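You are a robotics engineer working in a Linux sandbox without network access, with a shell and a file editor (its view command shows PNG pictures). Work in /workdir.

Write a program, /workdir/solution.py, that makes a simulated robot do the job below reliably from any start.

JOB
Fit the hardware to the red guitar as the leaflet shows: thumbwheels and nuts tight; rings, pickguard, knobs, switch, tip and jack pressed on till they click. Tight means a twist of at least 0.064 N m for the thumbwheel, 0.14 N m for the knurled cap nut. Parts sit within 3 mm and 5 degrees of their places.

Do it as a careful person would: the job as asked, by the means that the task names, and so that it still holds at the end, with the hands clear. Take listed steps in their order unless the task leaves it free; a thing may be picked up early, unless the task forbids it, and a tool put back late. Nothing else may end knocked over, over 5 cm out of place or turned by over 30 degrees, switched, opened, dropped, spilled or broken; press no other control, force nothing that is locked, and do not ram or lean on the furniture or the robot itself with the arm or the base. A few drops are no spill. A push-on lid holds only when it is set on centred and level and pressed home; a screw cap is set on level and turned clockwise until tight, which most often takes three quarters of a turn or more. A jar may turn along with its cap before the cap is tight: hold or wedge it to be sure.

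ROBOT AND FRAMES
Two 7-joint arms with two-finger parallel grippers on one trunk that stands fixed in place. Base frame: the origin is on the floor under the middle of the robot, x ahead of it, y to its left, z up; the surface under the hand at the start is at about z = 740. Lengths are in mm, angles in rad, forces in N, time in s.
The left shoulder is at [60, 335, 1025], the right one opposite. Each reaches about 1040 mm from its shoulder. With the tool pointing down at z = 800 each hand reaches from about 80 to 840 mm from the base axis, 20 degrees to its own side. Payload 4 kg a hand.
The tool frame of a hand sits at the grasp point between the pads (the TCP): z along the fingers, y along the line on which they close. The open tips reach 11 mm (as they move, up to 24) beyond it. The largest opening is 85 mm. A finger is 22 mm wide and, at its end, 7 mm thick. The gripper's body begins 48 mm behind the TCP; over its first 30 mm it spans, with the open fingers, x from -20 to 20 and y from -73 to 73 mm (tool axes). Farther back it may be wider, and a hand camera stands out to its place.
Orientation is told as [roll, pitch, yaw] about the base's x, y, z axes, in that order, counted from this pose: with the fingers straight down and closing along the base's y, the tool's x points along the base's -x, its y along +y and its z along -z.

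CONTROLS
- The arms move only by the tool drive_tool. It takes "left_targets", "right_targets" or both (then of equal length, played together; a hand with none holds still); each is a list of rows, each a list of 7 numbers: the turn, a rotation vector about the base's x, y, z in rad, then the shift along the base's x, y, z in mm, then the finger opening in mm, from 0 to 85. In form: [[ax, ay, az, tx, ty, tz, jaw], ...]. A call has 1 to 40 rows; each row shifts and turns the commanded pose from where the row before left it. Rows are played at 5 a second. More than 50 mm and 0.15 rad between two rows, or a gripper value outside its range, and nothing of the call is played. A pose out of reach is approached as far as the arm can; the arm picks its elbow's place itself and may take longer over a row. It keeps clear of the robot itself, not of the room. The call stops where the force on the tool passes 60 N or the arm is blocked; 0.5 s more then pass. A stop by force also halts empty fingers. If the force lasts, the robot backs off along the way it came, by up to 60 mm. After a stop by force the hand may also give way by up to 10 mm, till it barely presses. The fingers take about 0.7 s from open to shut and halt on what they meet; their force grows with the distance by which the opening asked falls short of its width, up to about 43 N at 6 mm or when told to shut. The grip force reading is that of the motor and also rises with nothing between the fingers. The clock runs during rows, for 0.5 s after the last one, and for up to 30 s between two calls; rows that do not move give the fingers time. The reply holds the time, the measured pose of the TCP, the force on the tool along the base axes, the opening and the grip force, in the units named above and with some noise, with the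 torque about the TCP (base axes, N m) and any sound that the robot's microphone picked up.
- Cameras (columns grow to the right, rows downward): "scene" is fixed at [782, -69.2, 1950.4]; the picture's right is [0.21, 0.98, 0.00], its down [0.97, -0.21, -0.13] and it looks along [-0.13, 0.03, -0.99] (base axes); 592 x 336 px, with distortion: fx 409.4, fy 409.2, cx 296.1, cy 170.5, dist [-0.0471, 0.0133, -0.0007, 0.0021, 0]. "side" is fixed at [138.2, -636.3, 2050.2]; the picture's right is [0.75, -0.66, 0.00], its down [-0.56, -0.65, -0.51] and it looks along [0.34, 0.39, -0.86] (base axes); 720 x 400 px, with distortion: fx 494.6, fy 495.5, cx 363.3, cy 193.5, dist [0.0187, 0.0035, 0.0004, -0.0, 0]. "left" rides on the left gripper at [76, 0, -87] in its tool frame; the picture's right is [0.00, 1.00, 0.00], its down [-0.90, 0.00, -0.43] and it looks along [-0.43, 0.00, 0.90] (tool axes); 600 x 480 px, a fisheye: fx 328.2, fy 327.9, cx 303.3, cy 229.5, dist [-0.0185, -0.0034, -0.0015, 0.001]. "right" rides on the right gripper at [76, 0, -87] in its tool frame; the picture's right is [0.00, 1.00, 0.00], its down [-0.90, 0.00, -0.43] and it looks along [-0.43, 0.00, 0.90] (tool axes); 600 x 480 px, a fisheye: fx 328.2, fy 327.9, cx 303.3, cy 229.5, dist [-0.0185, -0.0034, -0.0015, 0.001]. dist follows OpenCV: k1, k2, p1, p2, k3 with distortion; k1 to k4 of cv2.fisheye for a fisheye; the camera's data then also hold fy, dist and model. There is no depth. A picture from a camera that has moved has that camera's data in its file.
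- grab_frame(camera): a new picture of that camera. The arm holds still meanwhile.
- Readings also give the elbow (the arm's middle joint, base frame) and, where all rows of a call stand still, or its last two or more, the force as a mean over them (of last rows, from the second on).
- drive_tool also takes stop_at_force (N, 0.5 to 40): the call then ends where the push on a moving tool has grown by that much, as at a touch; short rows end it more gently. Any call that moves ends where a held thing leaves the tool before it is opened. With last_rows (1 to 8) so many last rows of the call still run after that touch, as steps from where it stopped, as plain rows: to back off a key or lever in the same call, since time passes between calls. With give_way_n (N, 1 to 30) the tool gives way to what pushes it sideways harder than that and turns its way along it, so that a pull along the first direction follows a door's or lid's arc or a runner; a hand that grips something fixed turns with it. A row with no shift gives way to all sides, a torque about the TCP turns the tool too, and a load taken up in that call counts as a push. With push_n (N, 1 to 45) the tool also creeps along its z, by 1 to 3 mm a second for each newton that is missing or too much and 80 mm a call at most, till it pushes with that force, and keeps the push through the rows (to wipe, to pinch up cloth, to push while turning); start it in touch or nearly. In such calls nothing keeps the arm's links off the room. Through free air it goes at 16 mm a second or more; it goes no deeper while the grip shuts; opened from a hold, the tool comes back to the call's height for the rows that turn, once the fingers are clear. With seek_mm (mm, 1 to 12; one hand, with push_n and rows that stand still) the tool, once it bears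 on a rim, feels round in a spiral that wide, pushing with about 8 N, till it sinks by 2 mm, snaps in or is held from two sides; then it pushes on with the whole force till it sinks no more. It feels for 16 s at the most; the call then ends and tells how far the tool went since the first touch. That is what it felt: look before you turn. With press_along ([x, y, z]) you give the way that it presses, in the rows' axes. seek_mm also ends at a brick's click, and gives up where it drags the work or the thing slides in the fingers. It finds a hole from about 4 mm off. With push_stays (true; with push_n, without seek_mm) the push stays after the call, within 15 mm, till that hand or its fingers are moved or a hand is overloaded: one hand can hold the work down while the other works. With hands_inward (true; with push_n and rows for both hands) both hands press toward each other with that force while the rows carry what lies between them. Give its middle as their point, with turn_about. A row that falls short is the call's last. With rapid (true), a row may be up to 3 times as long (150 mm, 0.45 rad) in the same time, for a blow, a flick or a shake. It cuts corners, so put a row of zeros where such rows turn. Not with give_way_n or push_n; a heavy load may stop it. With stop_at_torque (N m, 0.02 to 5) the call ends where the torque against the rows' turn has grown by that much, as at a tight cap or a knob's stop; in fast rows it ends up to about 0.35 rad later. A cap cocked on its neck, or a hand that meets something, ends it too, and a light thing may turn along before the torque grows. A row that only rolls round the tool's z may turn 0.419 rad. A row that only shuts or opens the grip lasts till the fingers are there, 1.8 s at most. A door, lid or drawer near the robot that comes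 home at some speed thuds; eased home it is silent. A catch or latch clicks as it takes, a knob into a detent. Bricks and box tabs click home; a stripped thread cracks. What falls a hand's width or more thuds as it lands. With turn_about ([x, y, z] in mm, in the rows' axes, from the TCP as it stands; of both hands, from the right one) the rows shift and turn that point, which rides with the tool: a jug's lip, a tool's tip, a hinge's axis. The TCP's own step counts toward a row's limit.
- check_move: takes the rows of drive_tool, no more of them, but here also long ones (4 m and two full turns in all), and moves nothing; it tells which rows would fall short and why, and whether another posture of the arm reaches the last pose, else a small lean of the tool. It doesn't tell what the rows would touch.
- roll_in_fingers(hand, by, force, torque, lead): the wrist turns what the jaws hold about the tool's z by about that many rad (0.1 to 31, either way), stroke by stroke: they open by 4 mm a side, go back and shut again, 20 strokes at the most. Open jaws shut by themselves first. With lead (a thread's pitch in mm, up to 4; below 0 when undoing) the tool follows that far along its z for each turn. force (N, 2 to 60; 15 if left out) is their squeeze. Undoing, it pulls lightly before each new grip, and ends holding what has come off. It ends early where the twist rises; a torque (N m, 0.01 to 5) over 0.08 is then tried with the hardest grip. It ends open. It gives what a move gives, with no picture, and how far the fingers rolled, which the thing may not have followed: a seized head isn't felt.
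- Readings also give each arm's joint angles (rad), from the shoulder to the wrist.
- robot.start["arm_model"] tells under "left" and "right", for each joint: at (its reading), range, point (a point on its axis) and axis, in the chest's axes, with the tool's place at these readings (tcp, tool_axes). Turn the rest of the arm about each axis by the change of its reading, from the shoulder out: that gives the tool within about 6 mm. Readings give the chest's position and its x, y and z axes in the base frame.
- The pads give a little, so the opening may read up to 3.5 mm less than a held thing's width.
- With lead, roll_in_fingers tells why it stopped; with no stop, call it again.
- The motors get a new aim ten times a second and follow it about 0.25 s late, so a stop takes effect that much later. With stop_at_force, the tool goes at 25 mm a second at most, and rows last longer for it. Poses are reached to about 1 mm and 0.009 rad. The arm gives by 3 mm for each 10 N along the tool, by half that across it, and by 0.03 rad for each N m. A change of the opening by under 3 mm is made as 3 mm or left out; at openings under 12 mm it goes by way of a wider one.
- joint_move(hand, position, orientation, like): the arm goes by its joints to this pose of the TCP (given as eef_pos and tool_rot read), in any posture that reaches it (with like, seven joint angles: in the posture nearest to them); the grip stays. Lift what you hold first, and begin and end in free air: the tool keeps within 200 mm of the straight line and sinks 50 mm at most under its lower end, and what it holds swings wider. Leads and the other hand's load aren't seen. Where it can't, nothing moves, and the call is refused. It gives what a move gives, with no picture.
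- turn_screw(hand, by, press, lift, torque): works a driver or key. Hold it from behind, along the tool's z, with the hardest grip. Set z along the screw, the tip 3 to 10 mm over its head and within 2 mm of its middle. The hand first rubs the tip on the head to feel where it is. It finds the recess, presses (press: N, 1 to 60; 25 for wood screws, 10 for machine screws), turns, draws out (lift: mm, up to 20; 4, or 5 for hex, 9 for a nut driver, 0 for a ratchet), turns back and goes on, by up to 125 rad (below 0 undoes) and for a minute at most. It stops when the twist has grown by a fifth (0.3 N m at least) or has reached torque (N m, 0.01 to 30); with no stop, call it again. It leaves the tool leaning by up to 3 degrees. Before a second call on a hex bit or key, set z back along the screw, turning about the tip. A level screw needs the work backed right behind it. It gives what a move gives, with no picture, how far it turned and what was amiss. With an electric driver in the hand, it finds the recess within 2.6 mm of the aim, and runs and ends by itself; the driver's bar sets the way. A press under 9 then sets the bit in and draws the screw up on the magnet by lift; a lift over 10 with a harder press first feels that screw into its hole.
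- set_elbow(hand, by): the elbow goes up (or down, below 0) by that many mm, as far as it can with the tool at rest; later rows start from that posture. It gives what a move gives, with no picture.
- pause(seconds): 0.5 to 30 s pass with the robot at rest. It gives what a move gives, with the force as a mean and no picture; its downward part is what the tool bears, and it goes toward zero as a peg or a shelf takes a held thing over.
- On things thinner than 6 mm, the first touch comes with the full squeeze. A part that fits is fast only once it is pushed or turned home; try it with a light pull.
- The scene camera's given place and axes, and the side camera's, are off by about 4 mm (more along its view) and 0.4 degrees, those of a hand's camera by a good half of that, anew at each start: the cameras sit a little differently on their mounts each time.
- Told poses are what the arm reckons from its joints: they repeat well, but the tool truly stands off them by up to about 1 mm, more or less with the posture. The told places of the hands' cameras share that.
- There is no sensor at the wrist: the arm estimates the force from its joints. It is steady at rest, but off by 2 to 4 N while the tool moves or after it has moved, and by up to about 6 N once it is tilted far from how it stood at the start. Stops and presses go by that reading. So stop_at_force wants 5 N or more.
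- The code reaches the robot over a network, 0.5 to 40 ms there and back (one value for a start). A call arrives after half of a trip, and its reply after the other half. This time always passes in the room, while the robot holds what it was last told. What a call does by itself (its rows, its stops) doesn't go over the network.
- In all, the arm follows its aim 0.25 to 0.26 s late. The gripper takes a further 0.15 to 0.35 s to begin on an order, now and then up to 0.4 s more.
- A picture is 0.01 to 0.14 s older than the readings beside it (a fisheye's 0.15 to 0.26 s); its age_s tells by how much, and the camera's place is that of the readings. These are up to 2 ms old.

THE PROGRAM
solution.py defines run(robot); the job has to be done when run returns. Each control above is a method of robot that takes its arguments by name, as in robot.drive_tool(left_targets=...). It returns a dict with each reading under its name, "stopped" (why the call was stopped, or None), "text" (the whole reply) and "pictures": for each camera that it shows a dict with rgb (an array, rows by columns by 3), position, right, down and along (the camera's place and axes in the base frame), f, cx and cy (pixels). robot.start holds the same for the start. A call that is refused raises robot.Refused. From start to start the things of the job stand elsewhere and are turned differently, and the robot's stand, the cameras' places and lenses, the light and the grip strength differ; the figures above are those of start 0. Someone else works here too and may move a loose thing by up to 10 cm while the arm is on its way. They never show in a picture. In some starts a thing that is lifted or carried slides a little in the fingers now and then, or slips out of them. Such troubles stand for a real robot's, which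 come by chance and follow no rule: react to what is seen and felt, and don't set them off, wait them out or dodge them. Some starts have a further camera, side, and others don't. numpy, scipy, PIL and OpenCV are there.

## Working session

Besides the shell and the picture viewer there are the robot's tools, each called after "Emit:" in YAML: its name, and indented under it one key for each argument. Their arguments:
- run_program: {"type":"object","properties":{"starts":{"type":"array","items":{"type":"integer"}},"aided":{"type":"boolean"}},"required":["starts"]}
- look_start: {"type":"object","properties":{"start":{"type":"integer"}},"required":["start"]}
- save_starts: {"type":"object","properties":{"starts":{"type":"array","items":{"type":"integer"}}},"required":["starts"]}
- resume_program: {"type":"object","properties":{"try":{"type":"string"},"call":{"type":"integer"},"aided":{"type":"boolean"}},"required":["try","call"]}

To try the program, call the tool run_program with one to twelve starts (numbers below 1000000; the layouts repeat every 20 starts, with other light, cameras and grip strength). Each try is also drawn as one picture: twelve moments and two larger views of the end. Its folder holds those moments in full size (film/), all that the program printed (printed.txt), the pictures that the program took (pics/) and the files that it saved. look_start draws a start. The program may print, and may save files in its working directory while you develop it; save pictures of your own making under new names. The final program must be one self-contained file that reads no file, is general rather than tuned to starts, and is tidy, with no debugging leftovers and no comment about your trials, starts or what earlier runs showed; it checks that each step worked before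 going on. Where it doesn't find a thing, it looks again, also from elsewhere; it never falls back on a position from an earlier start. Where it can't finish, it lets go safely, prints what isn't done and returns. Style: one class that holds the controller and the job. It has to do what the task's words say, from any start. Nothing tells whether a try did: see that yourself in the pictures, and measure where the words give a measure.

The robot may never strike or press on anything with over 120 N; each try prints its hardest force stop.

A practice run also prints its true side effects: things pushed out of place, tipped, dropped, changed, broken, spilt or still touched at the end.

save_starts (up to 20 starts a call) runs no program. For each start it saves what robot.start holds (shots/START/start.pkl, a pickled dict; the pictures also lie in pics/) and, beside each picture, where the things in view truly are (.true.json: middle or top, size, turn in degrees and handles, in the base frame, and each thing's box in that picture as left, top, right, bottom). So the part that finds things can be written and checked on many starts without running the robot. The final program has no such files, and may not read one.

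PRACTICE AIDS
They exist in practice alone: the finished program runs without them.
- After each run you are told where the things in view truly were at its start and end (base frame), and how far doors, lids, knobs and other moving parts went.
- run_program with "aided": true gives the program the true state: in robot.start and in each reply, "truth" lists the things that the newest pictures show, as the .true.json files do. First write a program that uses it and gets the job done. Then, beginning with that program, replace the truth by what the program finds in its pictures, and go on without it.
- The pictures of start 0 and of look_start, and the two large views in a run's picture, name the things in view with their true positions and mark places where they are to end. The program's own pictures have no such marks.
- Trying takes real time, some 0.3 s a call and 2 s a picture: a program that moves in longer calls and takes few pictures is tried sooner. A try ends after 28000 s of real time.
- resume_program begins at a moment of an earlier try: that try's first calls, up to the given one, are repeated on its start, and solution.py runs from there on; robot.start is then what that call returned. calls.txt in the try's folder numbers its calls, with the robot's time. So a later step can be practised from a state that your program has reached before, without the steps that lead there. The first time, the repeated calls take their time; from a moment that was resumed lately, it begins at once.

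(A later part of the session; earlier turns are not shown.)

```bash
cd /workdir && ls && wc -l src/*.py && cat build.sh
```

```text
base.py
both.sh
build.sh
cal1.py
cal2.py
cal3.py
cal4.py
cal5.py
cal6.py
cam.py
corr13.pkl
dbg.py
dev.py
ims.py
lg.sh
mont.py
o1.py
o10.py
o11.py
o12.py
o2.py
o3.py
o4.py
o5.py
o6.py
o7.py
o8.py
o9.py
p1.py
pics
prep.py
q1.py
q2.py
r1.py
r10.py
r11.py
r12.py
r13.py
r2.py
r3.py
r4.py
r5.py
r6.py
r7.py
r8.py
r9.py
runs
s1.py
shots
sm.sh
solution.py
src
start0
t1.py
t2.py
t3.py
u1.py
u10.py
u11.py
u12.py
u2.py
u3.py
u4.py
u5.py
u6.py
u7.py
u8.py
u9.py
v
w1.py
w2.py
w2.sh
w3.py
x1.py
x2.py
x3.py
x4.py
   221 src/a_geom.py
   140 src/b_see.py
   251 src/c_parts.py
    66 src/ca_tint.py
   383 src/cb_find.py
    58 src/d_arm.py
   353 src/e_plan.py
   631 src/f_job.py
  2103 total
#!/bin/bash
# ./build.sh      -> final solution.py ; ./build.sh dbg [extra.py] -> with debug wrapper
cd /workdir
cat src/a_geom.py src/b_see.py src/c_parts.py src/ca_tint.py src/cb_find.py src/d_arm.py src/e_plan.py src/f_job.py > solution.py
if [ "$1" = dbg ]; then cat dbg.py $2 >> solution.py; fi
python -m pyflakes solution.py 2>/dev/null; python -c "import ast;ast.parse(open('solution.py').read())"
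```

```bash
cd /workdir && cat src/c_parts.py
```

```text
# The things of the job. A part's frame stands in the middle of its underside. The guitar's lies on its top,
# with x toward the tail and y toward the long horn.

TABLE = 740.0
BOARD = 8.0
BODY = 44.0
HOLLOW = 18.0


def disc(diameter, low, high, paint, bevel=(0, 0), x=0.0, y=0.0):
    return prism(circle(diameter, x, y, 24 if diameter > 8 else 12), low, high, paint, bevel)


def dot(diameter, z, paint, x=0.0, y=0.0, facing=1):
    return circle(diameter, x, y, 12), z, facing, paint


def pickup_model(wide, paint, rows):
    return model([prism(oblong(wide - 0.4, 69.5, radii=1.5), 0, 30, paint, (1.2, 1.2))],
                 [dot(4.8, 30.2, "steel", x, 10.2 * (i - 2.5)) for x in rows for i in range(6)], 2.5)


def bores(diameter, top, places):
    return [dot(diameter, z, "bore", 0, y, facing) for y in places for z, facing in ((top, 1), (0, -1))]


SHAPES = {
    "thumbwheel": model([disc(17.8, 0, 8, "steel", (0.8, 0.8))], bores(5.4, 8, [0]), 1.5),
    "saddle bridge": model(
        [prism(oblong(13.6, 89.6), 0, 10.4, "gold")]
        + [prism(oblong(6, 8, 0, 10 * (i - 2.5)), 10.4, 13.6, "steel", (0, 0.7)) for i in range(6)],
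        bores(5.9, 10.4, (-37, 37))),
    "tailpiece bar": model(
        [prism(oblong(18.8, 105.6), 0, 12, "gold"), prism(oblong(17, 57, radii=1.5), 12, 16.5, "gold", (0, 1.5))],
        bores(7.1, 12, (-41, 41))),
    "cap nut": model([disc(20.8, 0, 14, "gold", (0.5, 1.2))], [dot(6.5, 0, "bore", facing=-1)], 1.5),
    "twin-coil pickup": pickup_model(38, "black", (-9, 9)),
    "slim pickup": pickup_model(18, "cream", (0,)),
    "covered pickup": pickup_model(38, "gold", (-9, 9)),
    "pickup ring": model(
        [prism(oblong(47, 90, radii=1), 0, 7.5, "cream", hole=oblong(39.4, 71.5))],
        [dot(3.9, 7.5, "gold", x, y) for x in (-18.2, 18.2) for y in (-40.7, 40.7)], 2.5),
    "pickguard": model(
        [prism(rounded([(-51.2, 17), (-59.2, -11.8), (-41.2, -32.6), (30, -32.6), (56.1, -6), (56.2, 17)],
                       (2, 5, 12, 15, 5, 2)), 9, 11.5, "cream")] + [disc(14, 0, 9, "cream", x=x) for x in (-36.5, 36.5)],
        [dot(6, 11.5, "gold", x) for x in (-36.5, 36.5)], 2.5),
    "control plate": model(
        [prism(oblong(149.4, 31.6, radii=(15.7, 15.7, 7.4, 7.4)), 14, 17, "gold")]
        + [disc(d, low, high, paint, x=x) for x in (-50, 0, 50)
           for d, low, high, paint in ((23, 0, 14, "mirror"), (12.3, 17, 20, "steel"), (6, 20, 32.5, "steel"))],
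        spacing=2.5),
    "control knob": model([disc(21.6, 0, 17, "black", (0.5, 1.5))],
                          [dot(14, 17.3, "gold"), dot(6.5, 0, "bore", facing=-1)], 1.5),
    "jack": model([disc(18.4, 0, 16, "mirror"), disc(29.8, 16, 18.3, "gold"), disc(16.8, 18.3, 27.4, "gold")],
                  [dot(5.8, 27.4, "bore")], 1.5),
    "switch": model([disc(20.4, 0, 16, "mirror"), disc(33.9, 16, 19, "cream"), disc(15.6, 19, 28, "gold"),
                     disc(4, 28, 39, "steel", (0, 0.7))], spacing=1.5),
    "switch tip": model([disc(12.6, 0, 20, "orange", (0.3, 3.5))], [dot(4.6, 0, "bore", facing=-1)], 1.2),
}


def grip(width, across, low, high, x=0.0, y=0.0, keep=(0, 0, 0, -1)):
    """Faces to hold a part by, across one of its axes or round (None); they reach from low to high.

    The pads keep to the points p of the part's frame where p @ keep[:3] is over keep[3]."""
    patch = np.array([(t, y, width / 2) if across == 2 else (x, y, t) for t in np.linspace(low, high, 9)])
    if across is not None:
        patch = np.vstack([patch + along * np.eye(3)[int(across != 1)] for along in (-7, 0, 7)])
    return SimpleNamespace(width=width, across=across, patch=patch, middle=patch.mean(0), keep=np.array(keep))


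def kind(repeats, lies, tips, *grips, topples=False):
    """repeats is the turn after which a part looks the same, and lies are the tilts at which it may have fallen.

    It is fitted with the first of its grips, the fingertips as high above its underside as tips says.
    A part that topples is righted by standing it on end."""
    return SimpleNamespace(repeats=repeats, lies=(0,) + lies, leans=(0,) + (ON_END,) * topples + lies, tips=tips,
                           grips=grips)


ON_END = 1.2  # a long part that is let go of at this tilt falls onto its underside
ANY_WAY = (PI / 2, PI)
BY_ENDS = grip(69.5, 1, 2, 28)
TWO_FACED = "thumbwheel"  # looks the same upside down, but then slides past the thread of its post
KINDS = {
    "thumbwheel": kind(0, ANY_WAY, 1.7, grip(17.8, None, 0.5, 7.5)),
    "saddle bridge": kind(PI, ANY_WAY, 2.5, *(grip(13.6, 0, 0, 10.4, y=y) for y in (0, -27, 27)),
                          *(grip(10.4, 2, -6.8, 6.8, y=37 * end, keep=(0, end, 0, 30)) for end in (-1, 1)),
                          topples=True),
    "tailpiece bar": kind(PI, ANY_WAY, 2.5, *(grip(18.8, 0, 0, 12, y=y) for y in (0, -30, 30)),
                          *(grip(12, 2, -9.4, 9.4, y=45 * end, keep=(0, end, 0, 30)) for end in (-1, 1)),
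                          topples=True),
    "cap nut": kind(0, ANY_WAY, 6.5, grip(20.8, None, 0.5, 13)),
    "twin-coil pickup": kind(PI, ANY_WAY, 20.5, grip(37.6, 0, 10, 29), BY_ENDS),
    "slim pickup": kind(PI, ANY_WAY, 20.5, grip(17.6, 0, 10, 29), BY_ENDS),
    "covered pickup": kind(PI, ANY_WAY, 20.5, grip(37.6, 0, 10, 29), BY_ENDS),
    "pickup ring": kind(PI, (PI,), 1.7, grip(47, 0, 0, 7.5), *(grip(3.8, 0, 0, 7.5, x=x) for x in (-21.6, 21.6)),
                        *(grip(47, 0, 0, 7.5, y=y) for y in (-32, 32)), topples=True),
    "pickguard": kind(2 * PI, (PI,), 5, grip(49.6, 1, 9, 11.5, y=-7.8),
                      *(grip(14, None, 0, 8, x=x, keep=(0, 0, -1, -8.2)) for x in (-36.5, 36.5)), topples=True),
    "control plate": kind(2 * PI, (1.27, 2.3, PI), 12, grip(31.6, 1, 14, 17),
                          grip(6, None, 21, 32, keep=(0, 0, 1, 21)), grip(23, None, 0, 13, keep=(0, 0, -1, -13))),
    "control knob": kind(0, ANY_WAY, 5, grip(21.6, None, 0.5, 15.5)),
    "jack": kind(0, (1.23, 2.19, PI), 19.7, grip(16.8, None, 19, 27.4, keep=(0, 0, 1, 19.3)),
                 grip(29.8, None, 16, 18.3)),
    "switch": kind(0, (1.17, 2.21), 20.4, grip(15.6, None, 20, 28, keep=(0, 0, 1, 20)), grip(33.9, None, 16, 19)),
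    "switch tip": kind(0, ANY_WAY, 6, grip(12.6, None, 3, 17)),
}


def fitting(entry, rest, torque=0.0, click=None):
    """How a part goes on: it engages at entry and comes to rest at rest, both above its seat.

    Then it is screwed down to a torque, or pressed till it clicks; click is the opening at which the
    fingertips can press on it from above."""
    return SimpleNamespace(entry=entry, rest=rest, torque=torque, click=click)


FITS = {
    "thumbwheel": fitting(22.8, 2.8, torque=0.14),
    "saddle bridge": fitting(14.8, 0),
    "tailpiece bar": fitting(20, 0),
    "cap nut": fitting(8, 6.2, torque=0.22),
    "twin-coil pickup": fitting(18, 0),
    "slim pickup": fitting(18, 0),
    "covered pickup": fitting(18, 0),
    "pickup ring": fitting(12, 0.3, click=41),
    "pickguard": fitting(6, 1.3, click=0),
    "control plate": fitting(14, 2),
    "control knob": fitting(10.5, 1, click=0),
    "jack": fitting(16, 1.2, click=0),
    "switch": fitting(16, 1.2, click=17),
    "switch tip": fitting(11, 1, click=0),
}
PITCH = 1.0


def step(name, x, y, z, on=None):
    """A part's seat on the guitar, or on a part that was fitted before it."""
    return SimpleNamespace(name=name, seat=level(x, y, z), on=on)


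STEPS = [
    step("thumbwheel", 70, 37, 0), step("thumbwheel", 70, -37, 0),
    step("saddle bridge", 70, 0, 8),
    step("tailpiece bar", 116, 0, 0),
    step("cap nut", 116, 41, 12), step("cap nut", 116, -41, 12),
    step("covered pickup", -90, 0, -18), step("slim pickup", -35, 0, -18), step("twin-coil pickup", 20, 0, -18),
    step("pickup ring", -90, 0, 0), step("pickup ring", 20, 0, 0),
    step("pickguard", -72.5, -77, 0),
    step("control plate", 88, -111, -14),
    *(step("control knob", x, 0, 22, "control plate") for x in (-50, 0, 50)),
    step("jack", 170, -40, -16), step("switch", -130, 92, -16),
    step("switch tip", 0, 0, 28, "switch"),
]

CAVITIES = {
    "covered pickup": oblong(39.2, 71.2, -90, 0, 1.9),
    "slim pickup": oblong(19.2, 71.2, -35, 0, 1.9),
    "twin-coil pickup": oblong(39.2, 71.2, 20, 0, 1.9),
    "control plate": oblong(125.1, 25.2, 88, -111, (12.5, 12.5, 6.2, 6.2)),
    "switch": oblong(21.6, 21.6, -130, 92, (10.7, 10.7, 5.2, 5.2)),
    "jack": oblong(19.6, 19.6, 170, -40, (9.7, 9.7, 5.2, 5.2)),
}
NECK_POCKET = oblong(58, 62, -144, 0)
POSTS = [disc(d, 0, high, "gold", (0, 1), x, side * y)
         for d, high, x, y in ((5.1, 22.8, 70, 37), (5.9, 20, 116, 41)) for side in (1, -1)]
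PEGS = [disc(4.8, 0, 6, "gold", (0, 0.7), x, -77) for x in (-109, -36)]
GUITAR_OUTLINE = np.array([
    (-172, -28), (-164, -45), (-161, -56), (-164, -67), (-176, -90), (-171, -108), (-157, -120), (-140, -125),
    (-120, -128), (-51, -121), (-27, -122), (-5, -129), (59, -154), (85, -160), (110, -160), (139, -154), (166, -138),
    (183, -118), (196, -93), (202, -69), (205, -32), (205, 5), (201, 52), (188, 94), (175, 118), (158, 138),
    (135, 152), (105, 160), (72, 158), (53, 151), (0, 123), (-29, 117), (-60, 119), (-119, 134), (-145, 134),
    (-180, 124), (-200, 113), (-209, 103), (-210, 89), (-207, 78), (-200, 69), (-182, 59), (-174, 49)], float)
INSET = GUITAR_OUTLINE - 8 * unit(GUITAR_OUTLINE)
WALLS = [model([prism(np.array([GUITAR_OUTLINE[i - 1], GUITAR_OUTLINE[i], INSET[i], INSET[i - 1]]), -BODY, -2)], spacing=20)
         for i in range(len(GUITAR_OUTLINE))]
FIXTURES = [model([solid]) for solid in POSTS + PEGS + [prism(hole, -0.5, 0, "black") for hole in CAVITIES.values()]]


def guitar_model(covered=()):
    """The edges of the bare body that stay in sight while the named parts cover their cavities."""
    return model(POSTS + PEGS, [(outline, 0, 1, None) for name, outline in CAVITIES.items() if name not in covered], 2.5)


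# The gripper, in the tool frame

SIDEWAYS = frame(axes=[[1, 0, 0], [0, 0, -1], [0, 1, 0]])
EDGEWAYS = frame(axes=[[0, 0, 1], [1, 0, 0], [0, 1, 0]])


def fingertip(opening):
    """How far the fingers reach beyond the tool's centre point at an opening."""
    return np.sqrt(56.8 ** 2 - (opening / 2 - 5.5) ** 2) - 32


def pads(opening):
    outline = oblong(22, 37.5, 0, fingertip(opening) - 18.75, (0, 5, 5, 0))
    return [prism(outline, y, y + 6.55, "black", at=SIDEWAYS) for y in (opening / 2, -opening / 2 - 6.55)]


def linkage(opening):
    """Solids that enclose the gripper behind its pads."""
    y, z = opening / 2, fingertip(opening)
    profiles = [
        (8, [(y + 6, z - 5), (y + 10, z - 6), (y + 14, z - 14), (y + 15, z - 40), (y + 6, z - 40)]),
        (14, [(y + 1, z - 38), (y + 9, z - 37), (y + 30, z - 43), (y + 34, z - 52), (y + 1, z - 52)]),
        (20, [(y + 3, z - 53), (y + 15, z - 53), (22, -77), (6, -77)]),
        (14, [(y + 20, z - 45), (y + 33, z - 46), (74, z - 72), (72, -95), (20, -95)]),
    ]
    solids = [prism(oblong(62, 84), -80, -64), prism(circle(90, corners=12), -150, -80)]
    for half, profile in profiles:
        for side in (1, -1):
            solids.append(prism(hull_of(np.multiply(profile, (side, 1))), -half, half, at=EDGEWAYS))
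    return solids


def gripper_shade(view, hand_pose, opening):
    """Marks the pixels of a hand camera's view that neither the gripper nor the picture's rim spoils."""
    rows, columns = view.clear.shape
    clear = np.zeros((rows, columns), np.uint8)
    cv2.circle(clear, tuple(int(c) for c in view.centre), int(view.focal[0] * 0.99), 1, -1)
    cv2.rectangle(clear, (0, 0), (columns - 1, rows - 1), 0, 3)
    for solid in pads(opening) + linkage(opening):
        rim = along_outline(solid.outline, 3)[0]
        points = np.vstack([carry(solid.at, np.c_[rim, np.full(len(rim), z)])
                            for z in np.linspace(solid.low, solid.high, 5)] + [solid.corners])
        points = carry(hand_pose, points)
        points = points[carry(view.into, points)[:, 2] > 3]
        if len(points):
            cv2.fillConvexPoly(clear, cv2.convexHull(np.round(project(view, points)).astype(np.int32)), 0)
    view.clear = cv2.erode(clear, np.ones((5, 5), np.uint8))


def camera_mount(views, told, opening):
    """Where a hand's camera truly sits, from the finger pads in several of its pictures."""
    view = SimpleNamespace(**vars(views[0]))
    view.image = np.median([v.image for v in views], 0).astype(np.float32)
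    view.clear = np.ones_like(view.clear)
    place_view(view, told)
    shape = model(pads(opening), spacing=1.5)
    shape.edges[:, 12] = 0
    shape.edges = shape.edges[shape.edges[:, 2] > fingertip(opening) - 34]
    lever = np.eye(6)
    lever[3:, :3] = np.cross(told[:3, 3] - shape.middle, np.eye(3)).T
    spread = lever @ np.diag(np.repeat([0.004, 3.0], 3) ** 2) @ lever.T
    error, share = max((fit(shape, frame((x, y, 0)), [view, view], spread, (8, 5, 3, 2, 2), expected=np.eye(4))
                        for x in (-4, 0, 4) for y in (-3, 0, 3)), key=lambda result: result[1])
    return inverse(error) @ told, share
```

```bash
cd /workdir && sed -n 1,330p src/f_job.py
```

```text
class GuitarJob:
    """Drives one hand at a time, keeps a map of the table, and fits the parts in the leaflet's order.

    A step that goes wrong raises RuntimeError; the part is then looked for and taken anew."""

    def __init__(self, robot):
        self.robot, self.state = robot, robot.start
        self.hand, self.aim, self.jaw = None, None, 85.0
        self.mounts = {}
        self.guitar = self.cells = self.table = self.clutter = self.free = None
        self.loose, self.fitted, self.shunned = [], [], []
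        self.load = self.last_seen = None
        self.clicked, self.misses = False, 0

    # The job

    def run(self):
        try:
            self.survey()
            for number, step in enumerate(STEPS, 1):
                self.install(step)
                print(f"{number} of {len(STEPS)}: the {step.name} is fitted")
        except (RuntimeError, LookupError, self.robot.Refused) as trouble:
            print(f"Not done ({trouble}):", ", ".join(step.name for step in STEPS[len(self.fitted):]))
        self.finish()

    def install(self, step):
        """Fits one part; where it lies badly for that, it is first set down in a better way or dragged free."""
        troubles, stuck, self.shunned = 0, False, []
        for _ in range(28):
            try:
                if self.load:
                    self.put_aside()
                thing = self.locate(step.name)
                task = thing.name, thing.pose, self.seat(step), self.scene(thing)
                if self.misses > 1:
                    self.drag(thing)
                elif (self.on_guitar(thing) or not stuck) and (plan := best_fitting(*task)):
                    return self.fit_part(step, thing, plan)
                elif plan := plan_staging(*task, troubles):
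                    self.take_hold(thing, plan)
                    self.lift(False)
                    self.set_down(plan.spot)
                else:
                    self.drag(thing)
                stuck = False
            except (RuntimeError, self.robot.Refused) as trouble:
                print(f"The {step.name}: {trouble}")
                troubles += 1
                stuck = troubles % 3 == 0
        raise RuntimeError(f"the {step.name} could not be fitted")

    def fit_part(self, step, thing, plan):
        """Takes a part to its seat and makes it fast; one that holds fast on its seat already stays there."""
        self.take_hold(thing, plan)
        self.clicked = not self.lift(length((thing.pose - self.seat(step))[:2, 3]) < 3)
        if not self.clicked:
            self.put_on(step)
        self.confirm(step, self.pose() @ self.load.held, self.fasten(step))

    def finish(self):
        """Sets down what is still held and takes the hand away."""
        try:
            if self.load:
                self.put_aside()
            self.park()
        except (RuntimeError, self.robot.Refused) as trouble:
            print(f"The hand could not be cleared: {trouble}")

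    # The map

    def ground(self, things=()):
        """The heights of the table, the boards and the guitar, with some things on them."""
        def outline(points):
            return carry(self.guitar, np.pad(points, ((0, 0), (0, 1))))

        ground = fill(self.table.copy(), self.cells, outline(GUITAR_OUTLINE), TABLE + BODY)
        for hollow in (*CAVITIES.values(), NECK_POCKET):
            fill(ground, self.cells, outline(hollow), TABLE + BODY - HOLLOW)
        stamp(ground, self.cells, POSTS + PEGS, self.guitar)
        for shape, pose in things:
            stamp(ground, self.cells, shape.solids, pose)
        return ground

    def scene(self, but=None):
        clutter = np.where(self.clutter > 0, self.clutter, -np.inf)
        return scene_of(self.cells, np.maximum(self.ground(self.things(but)), clutter))

    def things(self, but=None):
        """The shapes and poses of the known parts."""
        things = [(SHAPES[part.name], self.guitar @ part.pose) for part in self.fitted if part is not but]
        return things + [(SHAPES[thing.name], thing.pose) for thing in self.loose if thing is not but]

    def site(self, views, name, but=None):
        """What it takes to make out a named part in some views."""
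        things = self.things(but)
        known = things + [(fixture, self.guitar) for fixture in FIXTURES]
        return SimpleNamespace(
            views=[explained(view, known, name) for view in views], cells=self.cells,
            ground=np.maximum(self.ground(things[:len(self.fitted)]), TABLE), tops=np.maximum(self.ground(things), TABLE),
            others=things + [(wall, self.guitar) for wall in WALLS])

    def enter(self, name, pose):
        """Puts a part that the hand has let go of on the map, as the one to go on with."""
        self.loose.append(SimpleNamespace(name=name, pose=settled(name, pose), sure=1.0, rivals=[], first=True))

    def on_guitar(self, thing):
        place = carry(inverse(self.guitar), middle_of(thing))
        return cv2.pointPolygonTest(GUITAR_OUTLINE.astype(np.float32), tuple(place[:2]), False) > 0

    def unfitted(self):
        return {step.name for step in STEPS[len(self.fitted):]}

    def guitar_shape(self):
        """A model of the guitar with what has been fitted to it."""
        bare = guitar_model([part.name for part in self.fitted])
        return above(joined([(bare, np.eye(4))] + [(SHAPES[part.name], part.pose) for part in self.fitted]), -0.2)

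    def carrier(self, step):
        return next((part for part in self.fitted if part.name == step.on), None)

    def seat(self, step):
        return self.guitar @ (self.carrier(step).pose @ step.seat if step.on else step.seat)

    # Looking

    def look(self):
        """A calibrated view from the working hand, which is at rest."""
        view = make_view(self.robot.grab_frame(camera=self.hand)["pictures"][self.hand])
        view.tool = self.aim = self.pose()
        place_view(view, view.tool @ self.mounts[self.hand] if self.hand in self.mounts else view.told)
        gripper_shade(view, view.tool, self.width())
        read_tints(view)
        return view

    def look_at(self, point, heading, distance):
        """A view of a point, from the nearer hand unless the other has a much better one."""
        hands = sorted(SIDE, key=lambda hand: length(point[:2] - (60, 335 * SIDE[hand])) - 120 * (hand == self.hand))
        scene = self.scene()
        plans = [plan_view(hand, point, heading, distance, self.mounts[hand], scene) for hand in hands]
        other = int(plans[1][0] < plans[0][0] - 1.5)
        if plans[other][1] is None:
            raise RuntimeError("it is out of the cameras' reach")
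        self.use(hands[other])
        self.travel(plans[other][1])
        return self.look()

    def survey(self):
        """Looks over the table, calibrates both hand cameras, and maps the guitar, the boards and the parts."""
        for hand in ("left", "right"):
            self.use(hand)
        self.park()
        shape, views = guitar_model(), []
        for x, y in ((450, -40), (600, -40), (450, 100), (450, -180)):
            self.move(tool((x, y, 980)))
            guitar, share = find_guitar([self.look()], shape)
            if share > 0.45:
                break
        else:
            raise RuntimeError("the guitar was not found")
        for hand in ("right", "left"):
            self.use(hand)
            views += self.sweep(guitar[:2, 3])
        self.guitar, _ = find_guitar(views, shape)
        self.cells = grid(self.guitar[:2, 3] - (300, 740), self.guitar[:2, 3] + (460, 740), 2)
        self.table, self.clutter, self.free = find_ground(views, self.cells, self.guitar)
        self.discover(views, self.ground() <= TABLE + BOARD)

    def sweep(self, middle):
        """Views of the working hand's half of the table; the finger pads in them calibrate its camera."""
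        side, views = SIDE[self.hand], []
        poses = [tool((x, 40 * side, 980)) for x in (450, 600)]
        poses += [tool((middle[0] + x, middle[1] + y * side, 930), 0, 0.25 * (x > 0))
                  for x, y in ((0, 330), (-130, 330), (-130, 500), (0, 500), (130, 500), (130, 330))]
        for pose in poses:
            self.move(pose)
            views.append(self.look())
        self.move(poses[2])
        told = inverse(views[0].tool) @ views[0].told
        mount, share = camera_mount(views[2:], told, self.width())
        self.mounts[self.hand] = mount if share > 0.5 else told
        for view in views:
            place_view(view, view.tool @ self.mounts[self.hand])
            gripper_shade(view, view.tool, self.width())
            read_tints(view)
        return views

    def discover(self, views, where, sought=None):
        """Adds the parts that some views show on some cells to the map.

        Faint things and those on the guitar count only as the kind that is sought, and that kind comes first."""
        site = self.site(views, sought)
        found = find_parts(self.unfitted(), self.free & where, site)
        if sought:
            found += find_parts({sought}, self.free & where, site, lost=True)
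        for thing, *rivals in found:
            known = any(length(middle_of(other) - middle_of(thing)) < 8 for other in self.loose)
            if not known and (thing.name == sought or not self.on_guitar(thing)):
                thing.rivals, thing.first = rivals[:3], thing.name == sought
                self.loose.append(thing)
                self.clutter[shadow(self.cells, thing.name, thing.pose, 10) & self.free] = 0

    def search_near(self, name, heading):
        """Looks for a part around the place where it was last seen."""
        middle, self.last_seen = self.last_seen, None
        views = [self.look_at(middle, heading + by, 260) for by in all_round(3)]
        self.discover(views, np.linalg.norm(self.cells.places - middle[:2], axis=2) < 170, name)

    def search_table(self, name, heading, afresh):
        """Looks for a part all over the table, and perhaps maps all loose parts anew."""
        places = ((0, 100), (-130, 300), (-130, 480), (20, 480), (170, 480), (170, 300), (20, 300))
        points = [self.guitar[:3, 3] + (x, side * y, -BODY) for side in (-1, 1) for x, y in places]
        views = [self.look_at(point, heading + number, 280) for number, point in enumerate(points)]
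        if afresh:
            self.loose = []
        self.discover(views, True, name)

    def locate(self, name):
        """A loose part of a kind, seen from close by; a missing one is looked for from ever new sides."""
        def may_be(thing):
            return (any(reading.name == name and reading.sure > 0.6 * thing.sure for reading in [thing] + thing.rivals)
                    and (number == 5 or all(length(middle_of(thing) - place) > 20 for place in self.shunned)))

        for number in range(6):
            if self.last_seen is not None and number % 3 < 2:
                self.search_near(name, 1.0 * number)
            elif number:
                self.search_table(name, 2.0 * number, number > 3)
            while doubted := list(filter(may_be, self.loose)):
                thing = self.inspect(max(doubted, key=lambda thing: (thing.name == name, thing.first, thing.sure)))
                if thing and thing.name == name:
                    self.loose = [other for other in self.loose if other is thing or not self.on_guitar(other)]
                    return thing
        raise LookupError(f"no {name} is to be seen")

    def inspect(self, thing):
        """Looks at a loose thing from two sides and corrects the map; returns what lies there, if anything."""
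        middle, radius = middle_of(thing), SHAPES[thing.name].radius
        outward = middle[:2] - (60, np.sign(middle[1]) * 335)
        heading = np.arctan2(*thing.pose[1::-1, 2]) if abs(thing.pose[2, 2]) < 0.7 else np.arctan2(*outward[::-1]) - PI / 2
        views = [self.look_at(middle, heading + by, 125 + 0.8 * radius) for by in (0, PI)]
        self.loose = [other for other in self.loose if other is not thing]
        site = self.site(views, thing.name)
        readings = [examine(guess.name, guess.pose, site) for guess in [thing] + thing.rivals]
        readings += [examine(thing.name, pose, site) for pose in variants(thing, site)]
        if max(reading.sure for reading in readings) < 0.3:
            near = np.linalg.norm(self.cells.places - middle[:2], axis=2) < radius + 25
            readings += sum(find_parts(self.unfitted(), near, site), [])
            readings += [examine(thing.name, pose, site) for pose in every_way(thing.name, middle, site)]
            readings = polished(readings, site)
        readings = [reading for reading in readings
                    if reading.name == thing.name or reading.sure > 0.13 and not self.on_guitar(reading)]
        best = max(readings, key=lambda reading: reading.sure)
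        if best.sure < np.clip(0.3 * thing.sure, FAINT, 0.13):
            self.last_seen = middle if thing.sure > 0.12 else None
            return None
        best = max((reading for reading in readings if reading.name == best.name),
                   key=lambda reading: reading.sure * bore_odds(reading.name, reading.pose, views))
        if best.name == TWO_FACED and best.pose[:3, 2] @ (thing.pose[:3, 2] if thing.name == TWO_FACED else UP) < 0:
            best.pose = turned_over(best.name, best.pose)
        best.pose, best.rivals, best.first = settled(best.name, best.pose), [], thing.first
        self.report = sorted(readings, key=lambda reading: -reading.sure)
        self.loose.append(best)
        return best

    def sight_guitar(self, view, others):
        """Corrects the guitar's pose from a close view; tells whether the view shows it there."""
        shape, flat = self.guitar_shape(), level(*self.guitar[:2, 3], TABLE + BODY, yaw_of(self.guitar))
        pose, share = fit(shape, flat, [view], (0.0015, 0.0015, 0.01, 2, 2, 0.3), (5, 3, 2, 2), others)
        if share < 0.3:
            starts = [shifted(flat, (x, y, 0)) for x in (-6, 0, 6) for y in (-6, 0, 6)]
            pose, share = max((fit(shape, start, [view], (0.0015, 0.0015, 0.04, 6, 6, 0.3), (10, 6, 4, 3, 2, 2), others)
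                               for start in starts), key=lambda result: result[1])
        if share > 0.25:
            self.guitar = pose
        return share > 0.25

    def sight_load(self, view):
        """Corrects the held part's pose in the hand; tells how far it lies from where it was gripped.

        A fit from farther off counts only if it lies elsewhere in the picture and is clearly the better one."""
        load, shape = self.load, SHAPES[self.load.name]
        gripped, ends = view.tool @ load.gripped, np.vstack([(0, 0, 0), shape.middle])
        spin = 0.001 if load.hold.across is None else 0.03
        fits = [fit(shape, view.tool @ load.held, [view], (0.03, 0.03, spin, 1, 1, 0.5), (5, 4, 3, 2, 2),
                    expected=gripped)]
        shown = project(view, carry(fits[0][0], ends))
        for x, z in ((-6, -5), (-3, -2), (0, 4), (0, 8), (3, 2), (6, 5)):
            pose, share = fit(shape, view.tool @ frame((x, 0, z)) @ load.gripped, [view], (0.1, 0.1, spin, 2, 2, 2))
            if farthest(project(view, carry(pose, ends)), shown) > 4 and share > 1.05 * fits[0][1]:
                fits.append((pose, share / 1.2))
        pose, share = max(fits, key=lambda result: result[1] * np.prod(
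            np.add(likeness(shape, result[0], [view]), (0.1, 0.2))))
        load.held = inverse(view.tool) @ pose
        return farthest(carry(pose, ends), carry(gripped, ends)), share

    # Handling

    def hover(self, pose, opening):
        """Takes the open hand over a pose, as close as there is room, and gives the view from there."""
        over = shifted(pose, 40 * UP)
        self.travel(shifted(over, max(8 - hand_room(self.scene(), over, 85, 85, True), 0) * UP))
        view = self.look()
        self.grip(opening)
        return view

    def doubt(self, thing, why):
        """The trouble that a part could not be taken: what lies there is to be looked at anew."""
        self.misses += 1
        thing.sure, self.last_seen = 0.4 * thing.sure, middle_of(thing)
        return RuntimeError(why)

    def shun(self, thing, why):
        """The trouble that a part could not be dragged: if it was faint, it is sought elsewhere first."""
        if thing.sure < 0.14:
            self.shunned.append(middle_of(thing))
        return self.doubt(thing, why)

    def take_hold(self, thing, plan):
        """Checks from above that a part still lies there, and grips it."""
        shape, hold = SHAPES[thing.name], plan.hold
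        self.use(plan.hand)
        site = self.site([self.hover(thing.pose @ plan.grasp, plan.opening)], thing.name, thing)
        if examine(thing.name, thing.pose, site).sure < min(0.05, 0.2 * thing.sure):
            raise self.doubt(thing, "it is no longer where it was seen")
        pose, _ = fit(shape, thing.pose, site.views, (0.002, 0.002, 0.03, 1.5, 1.5, 0.1), (5, 4, 3, 2, 2),
                      close_to(shape, thing.pose, site.others))
        grasp = pose @ plan.grasp
```

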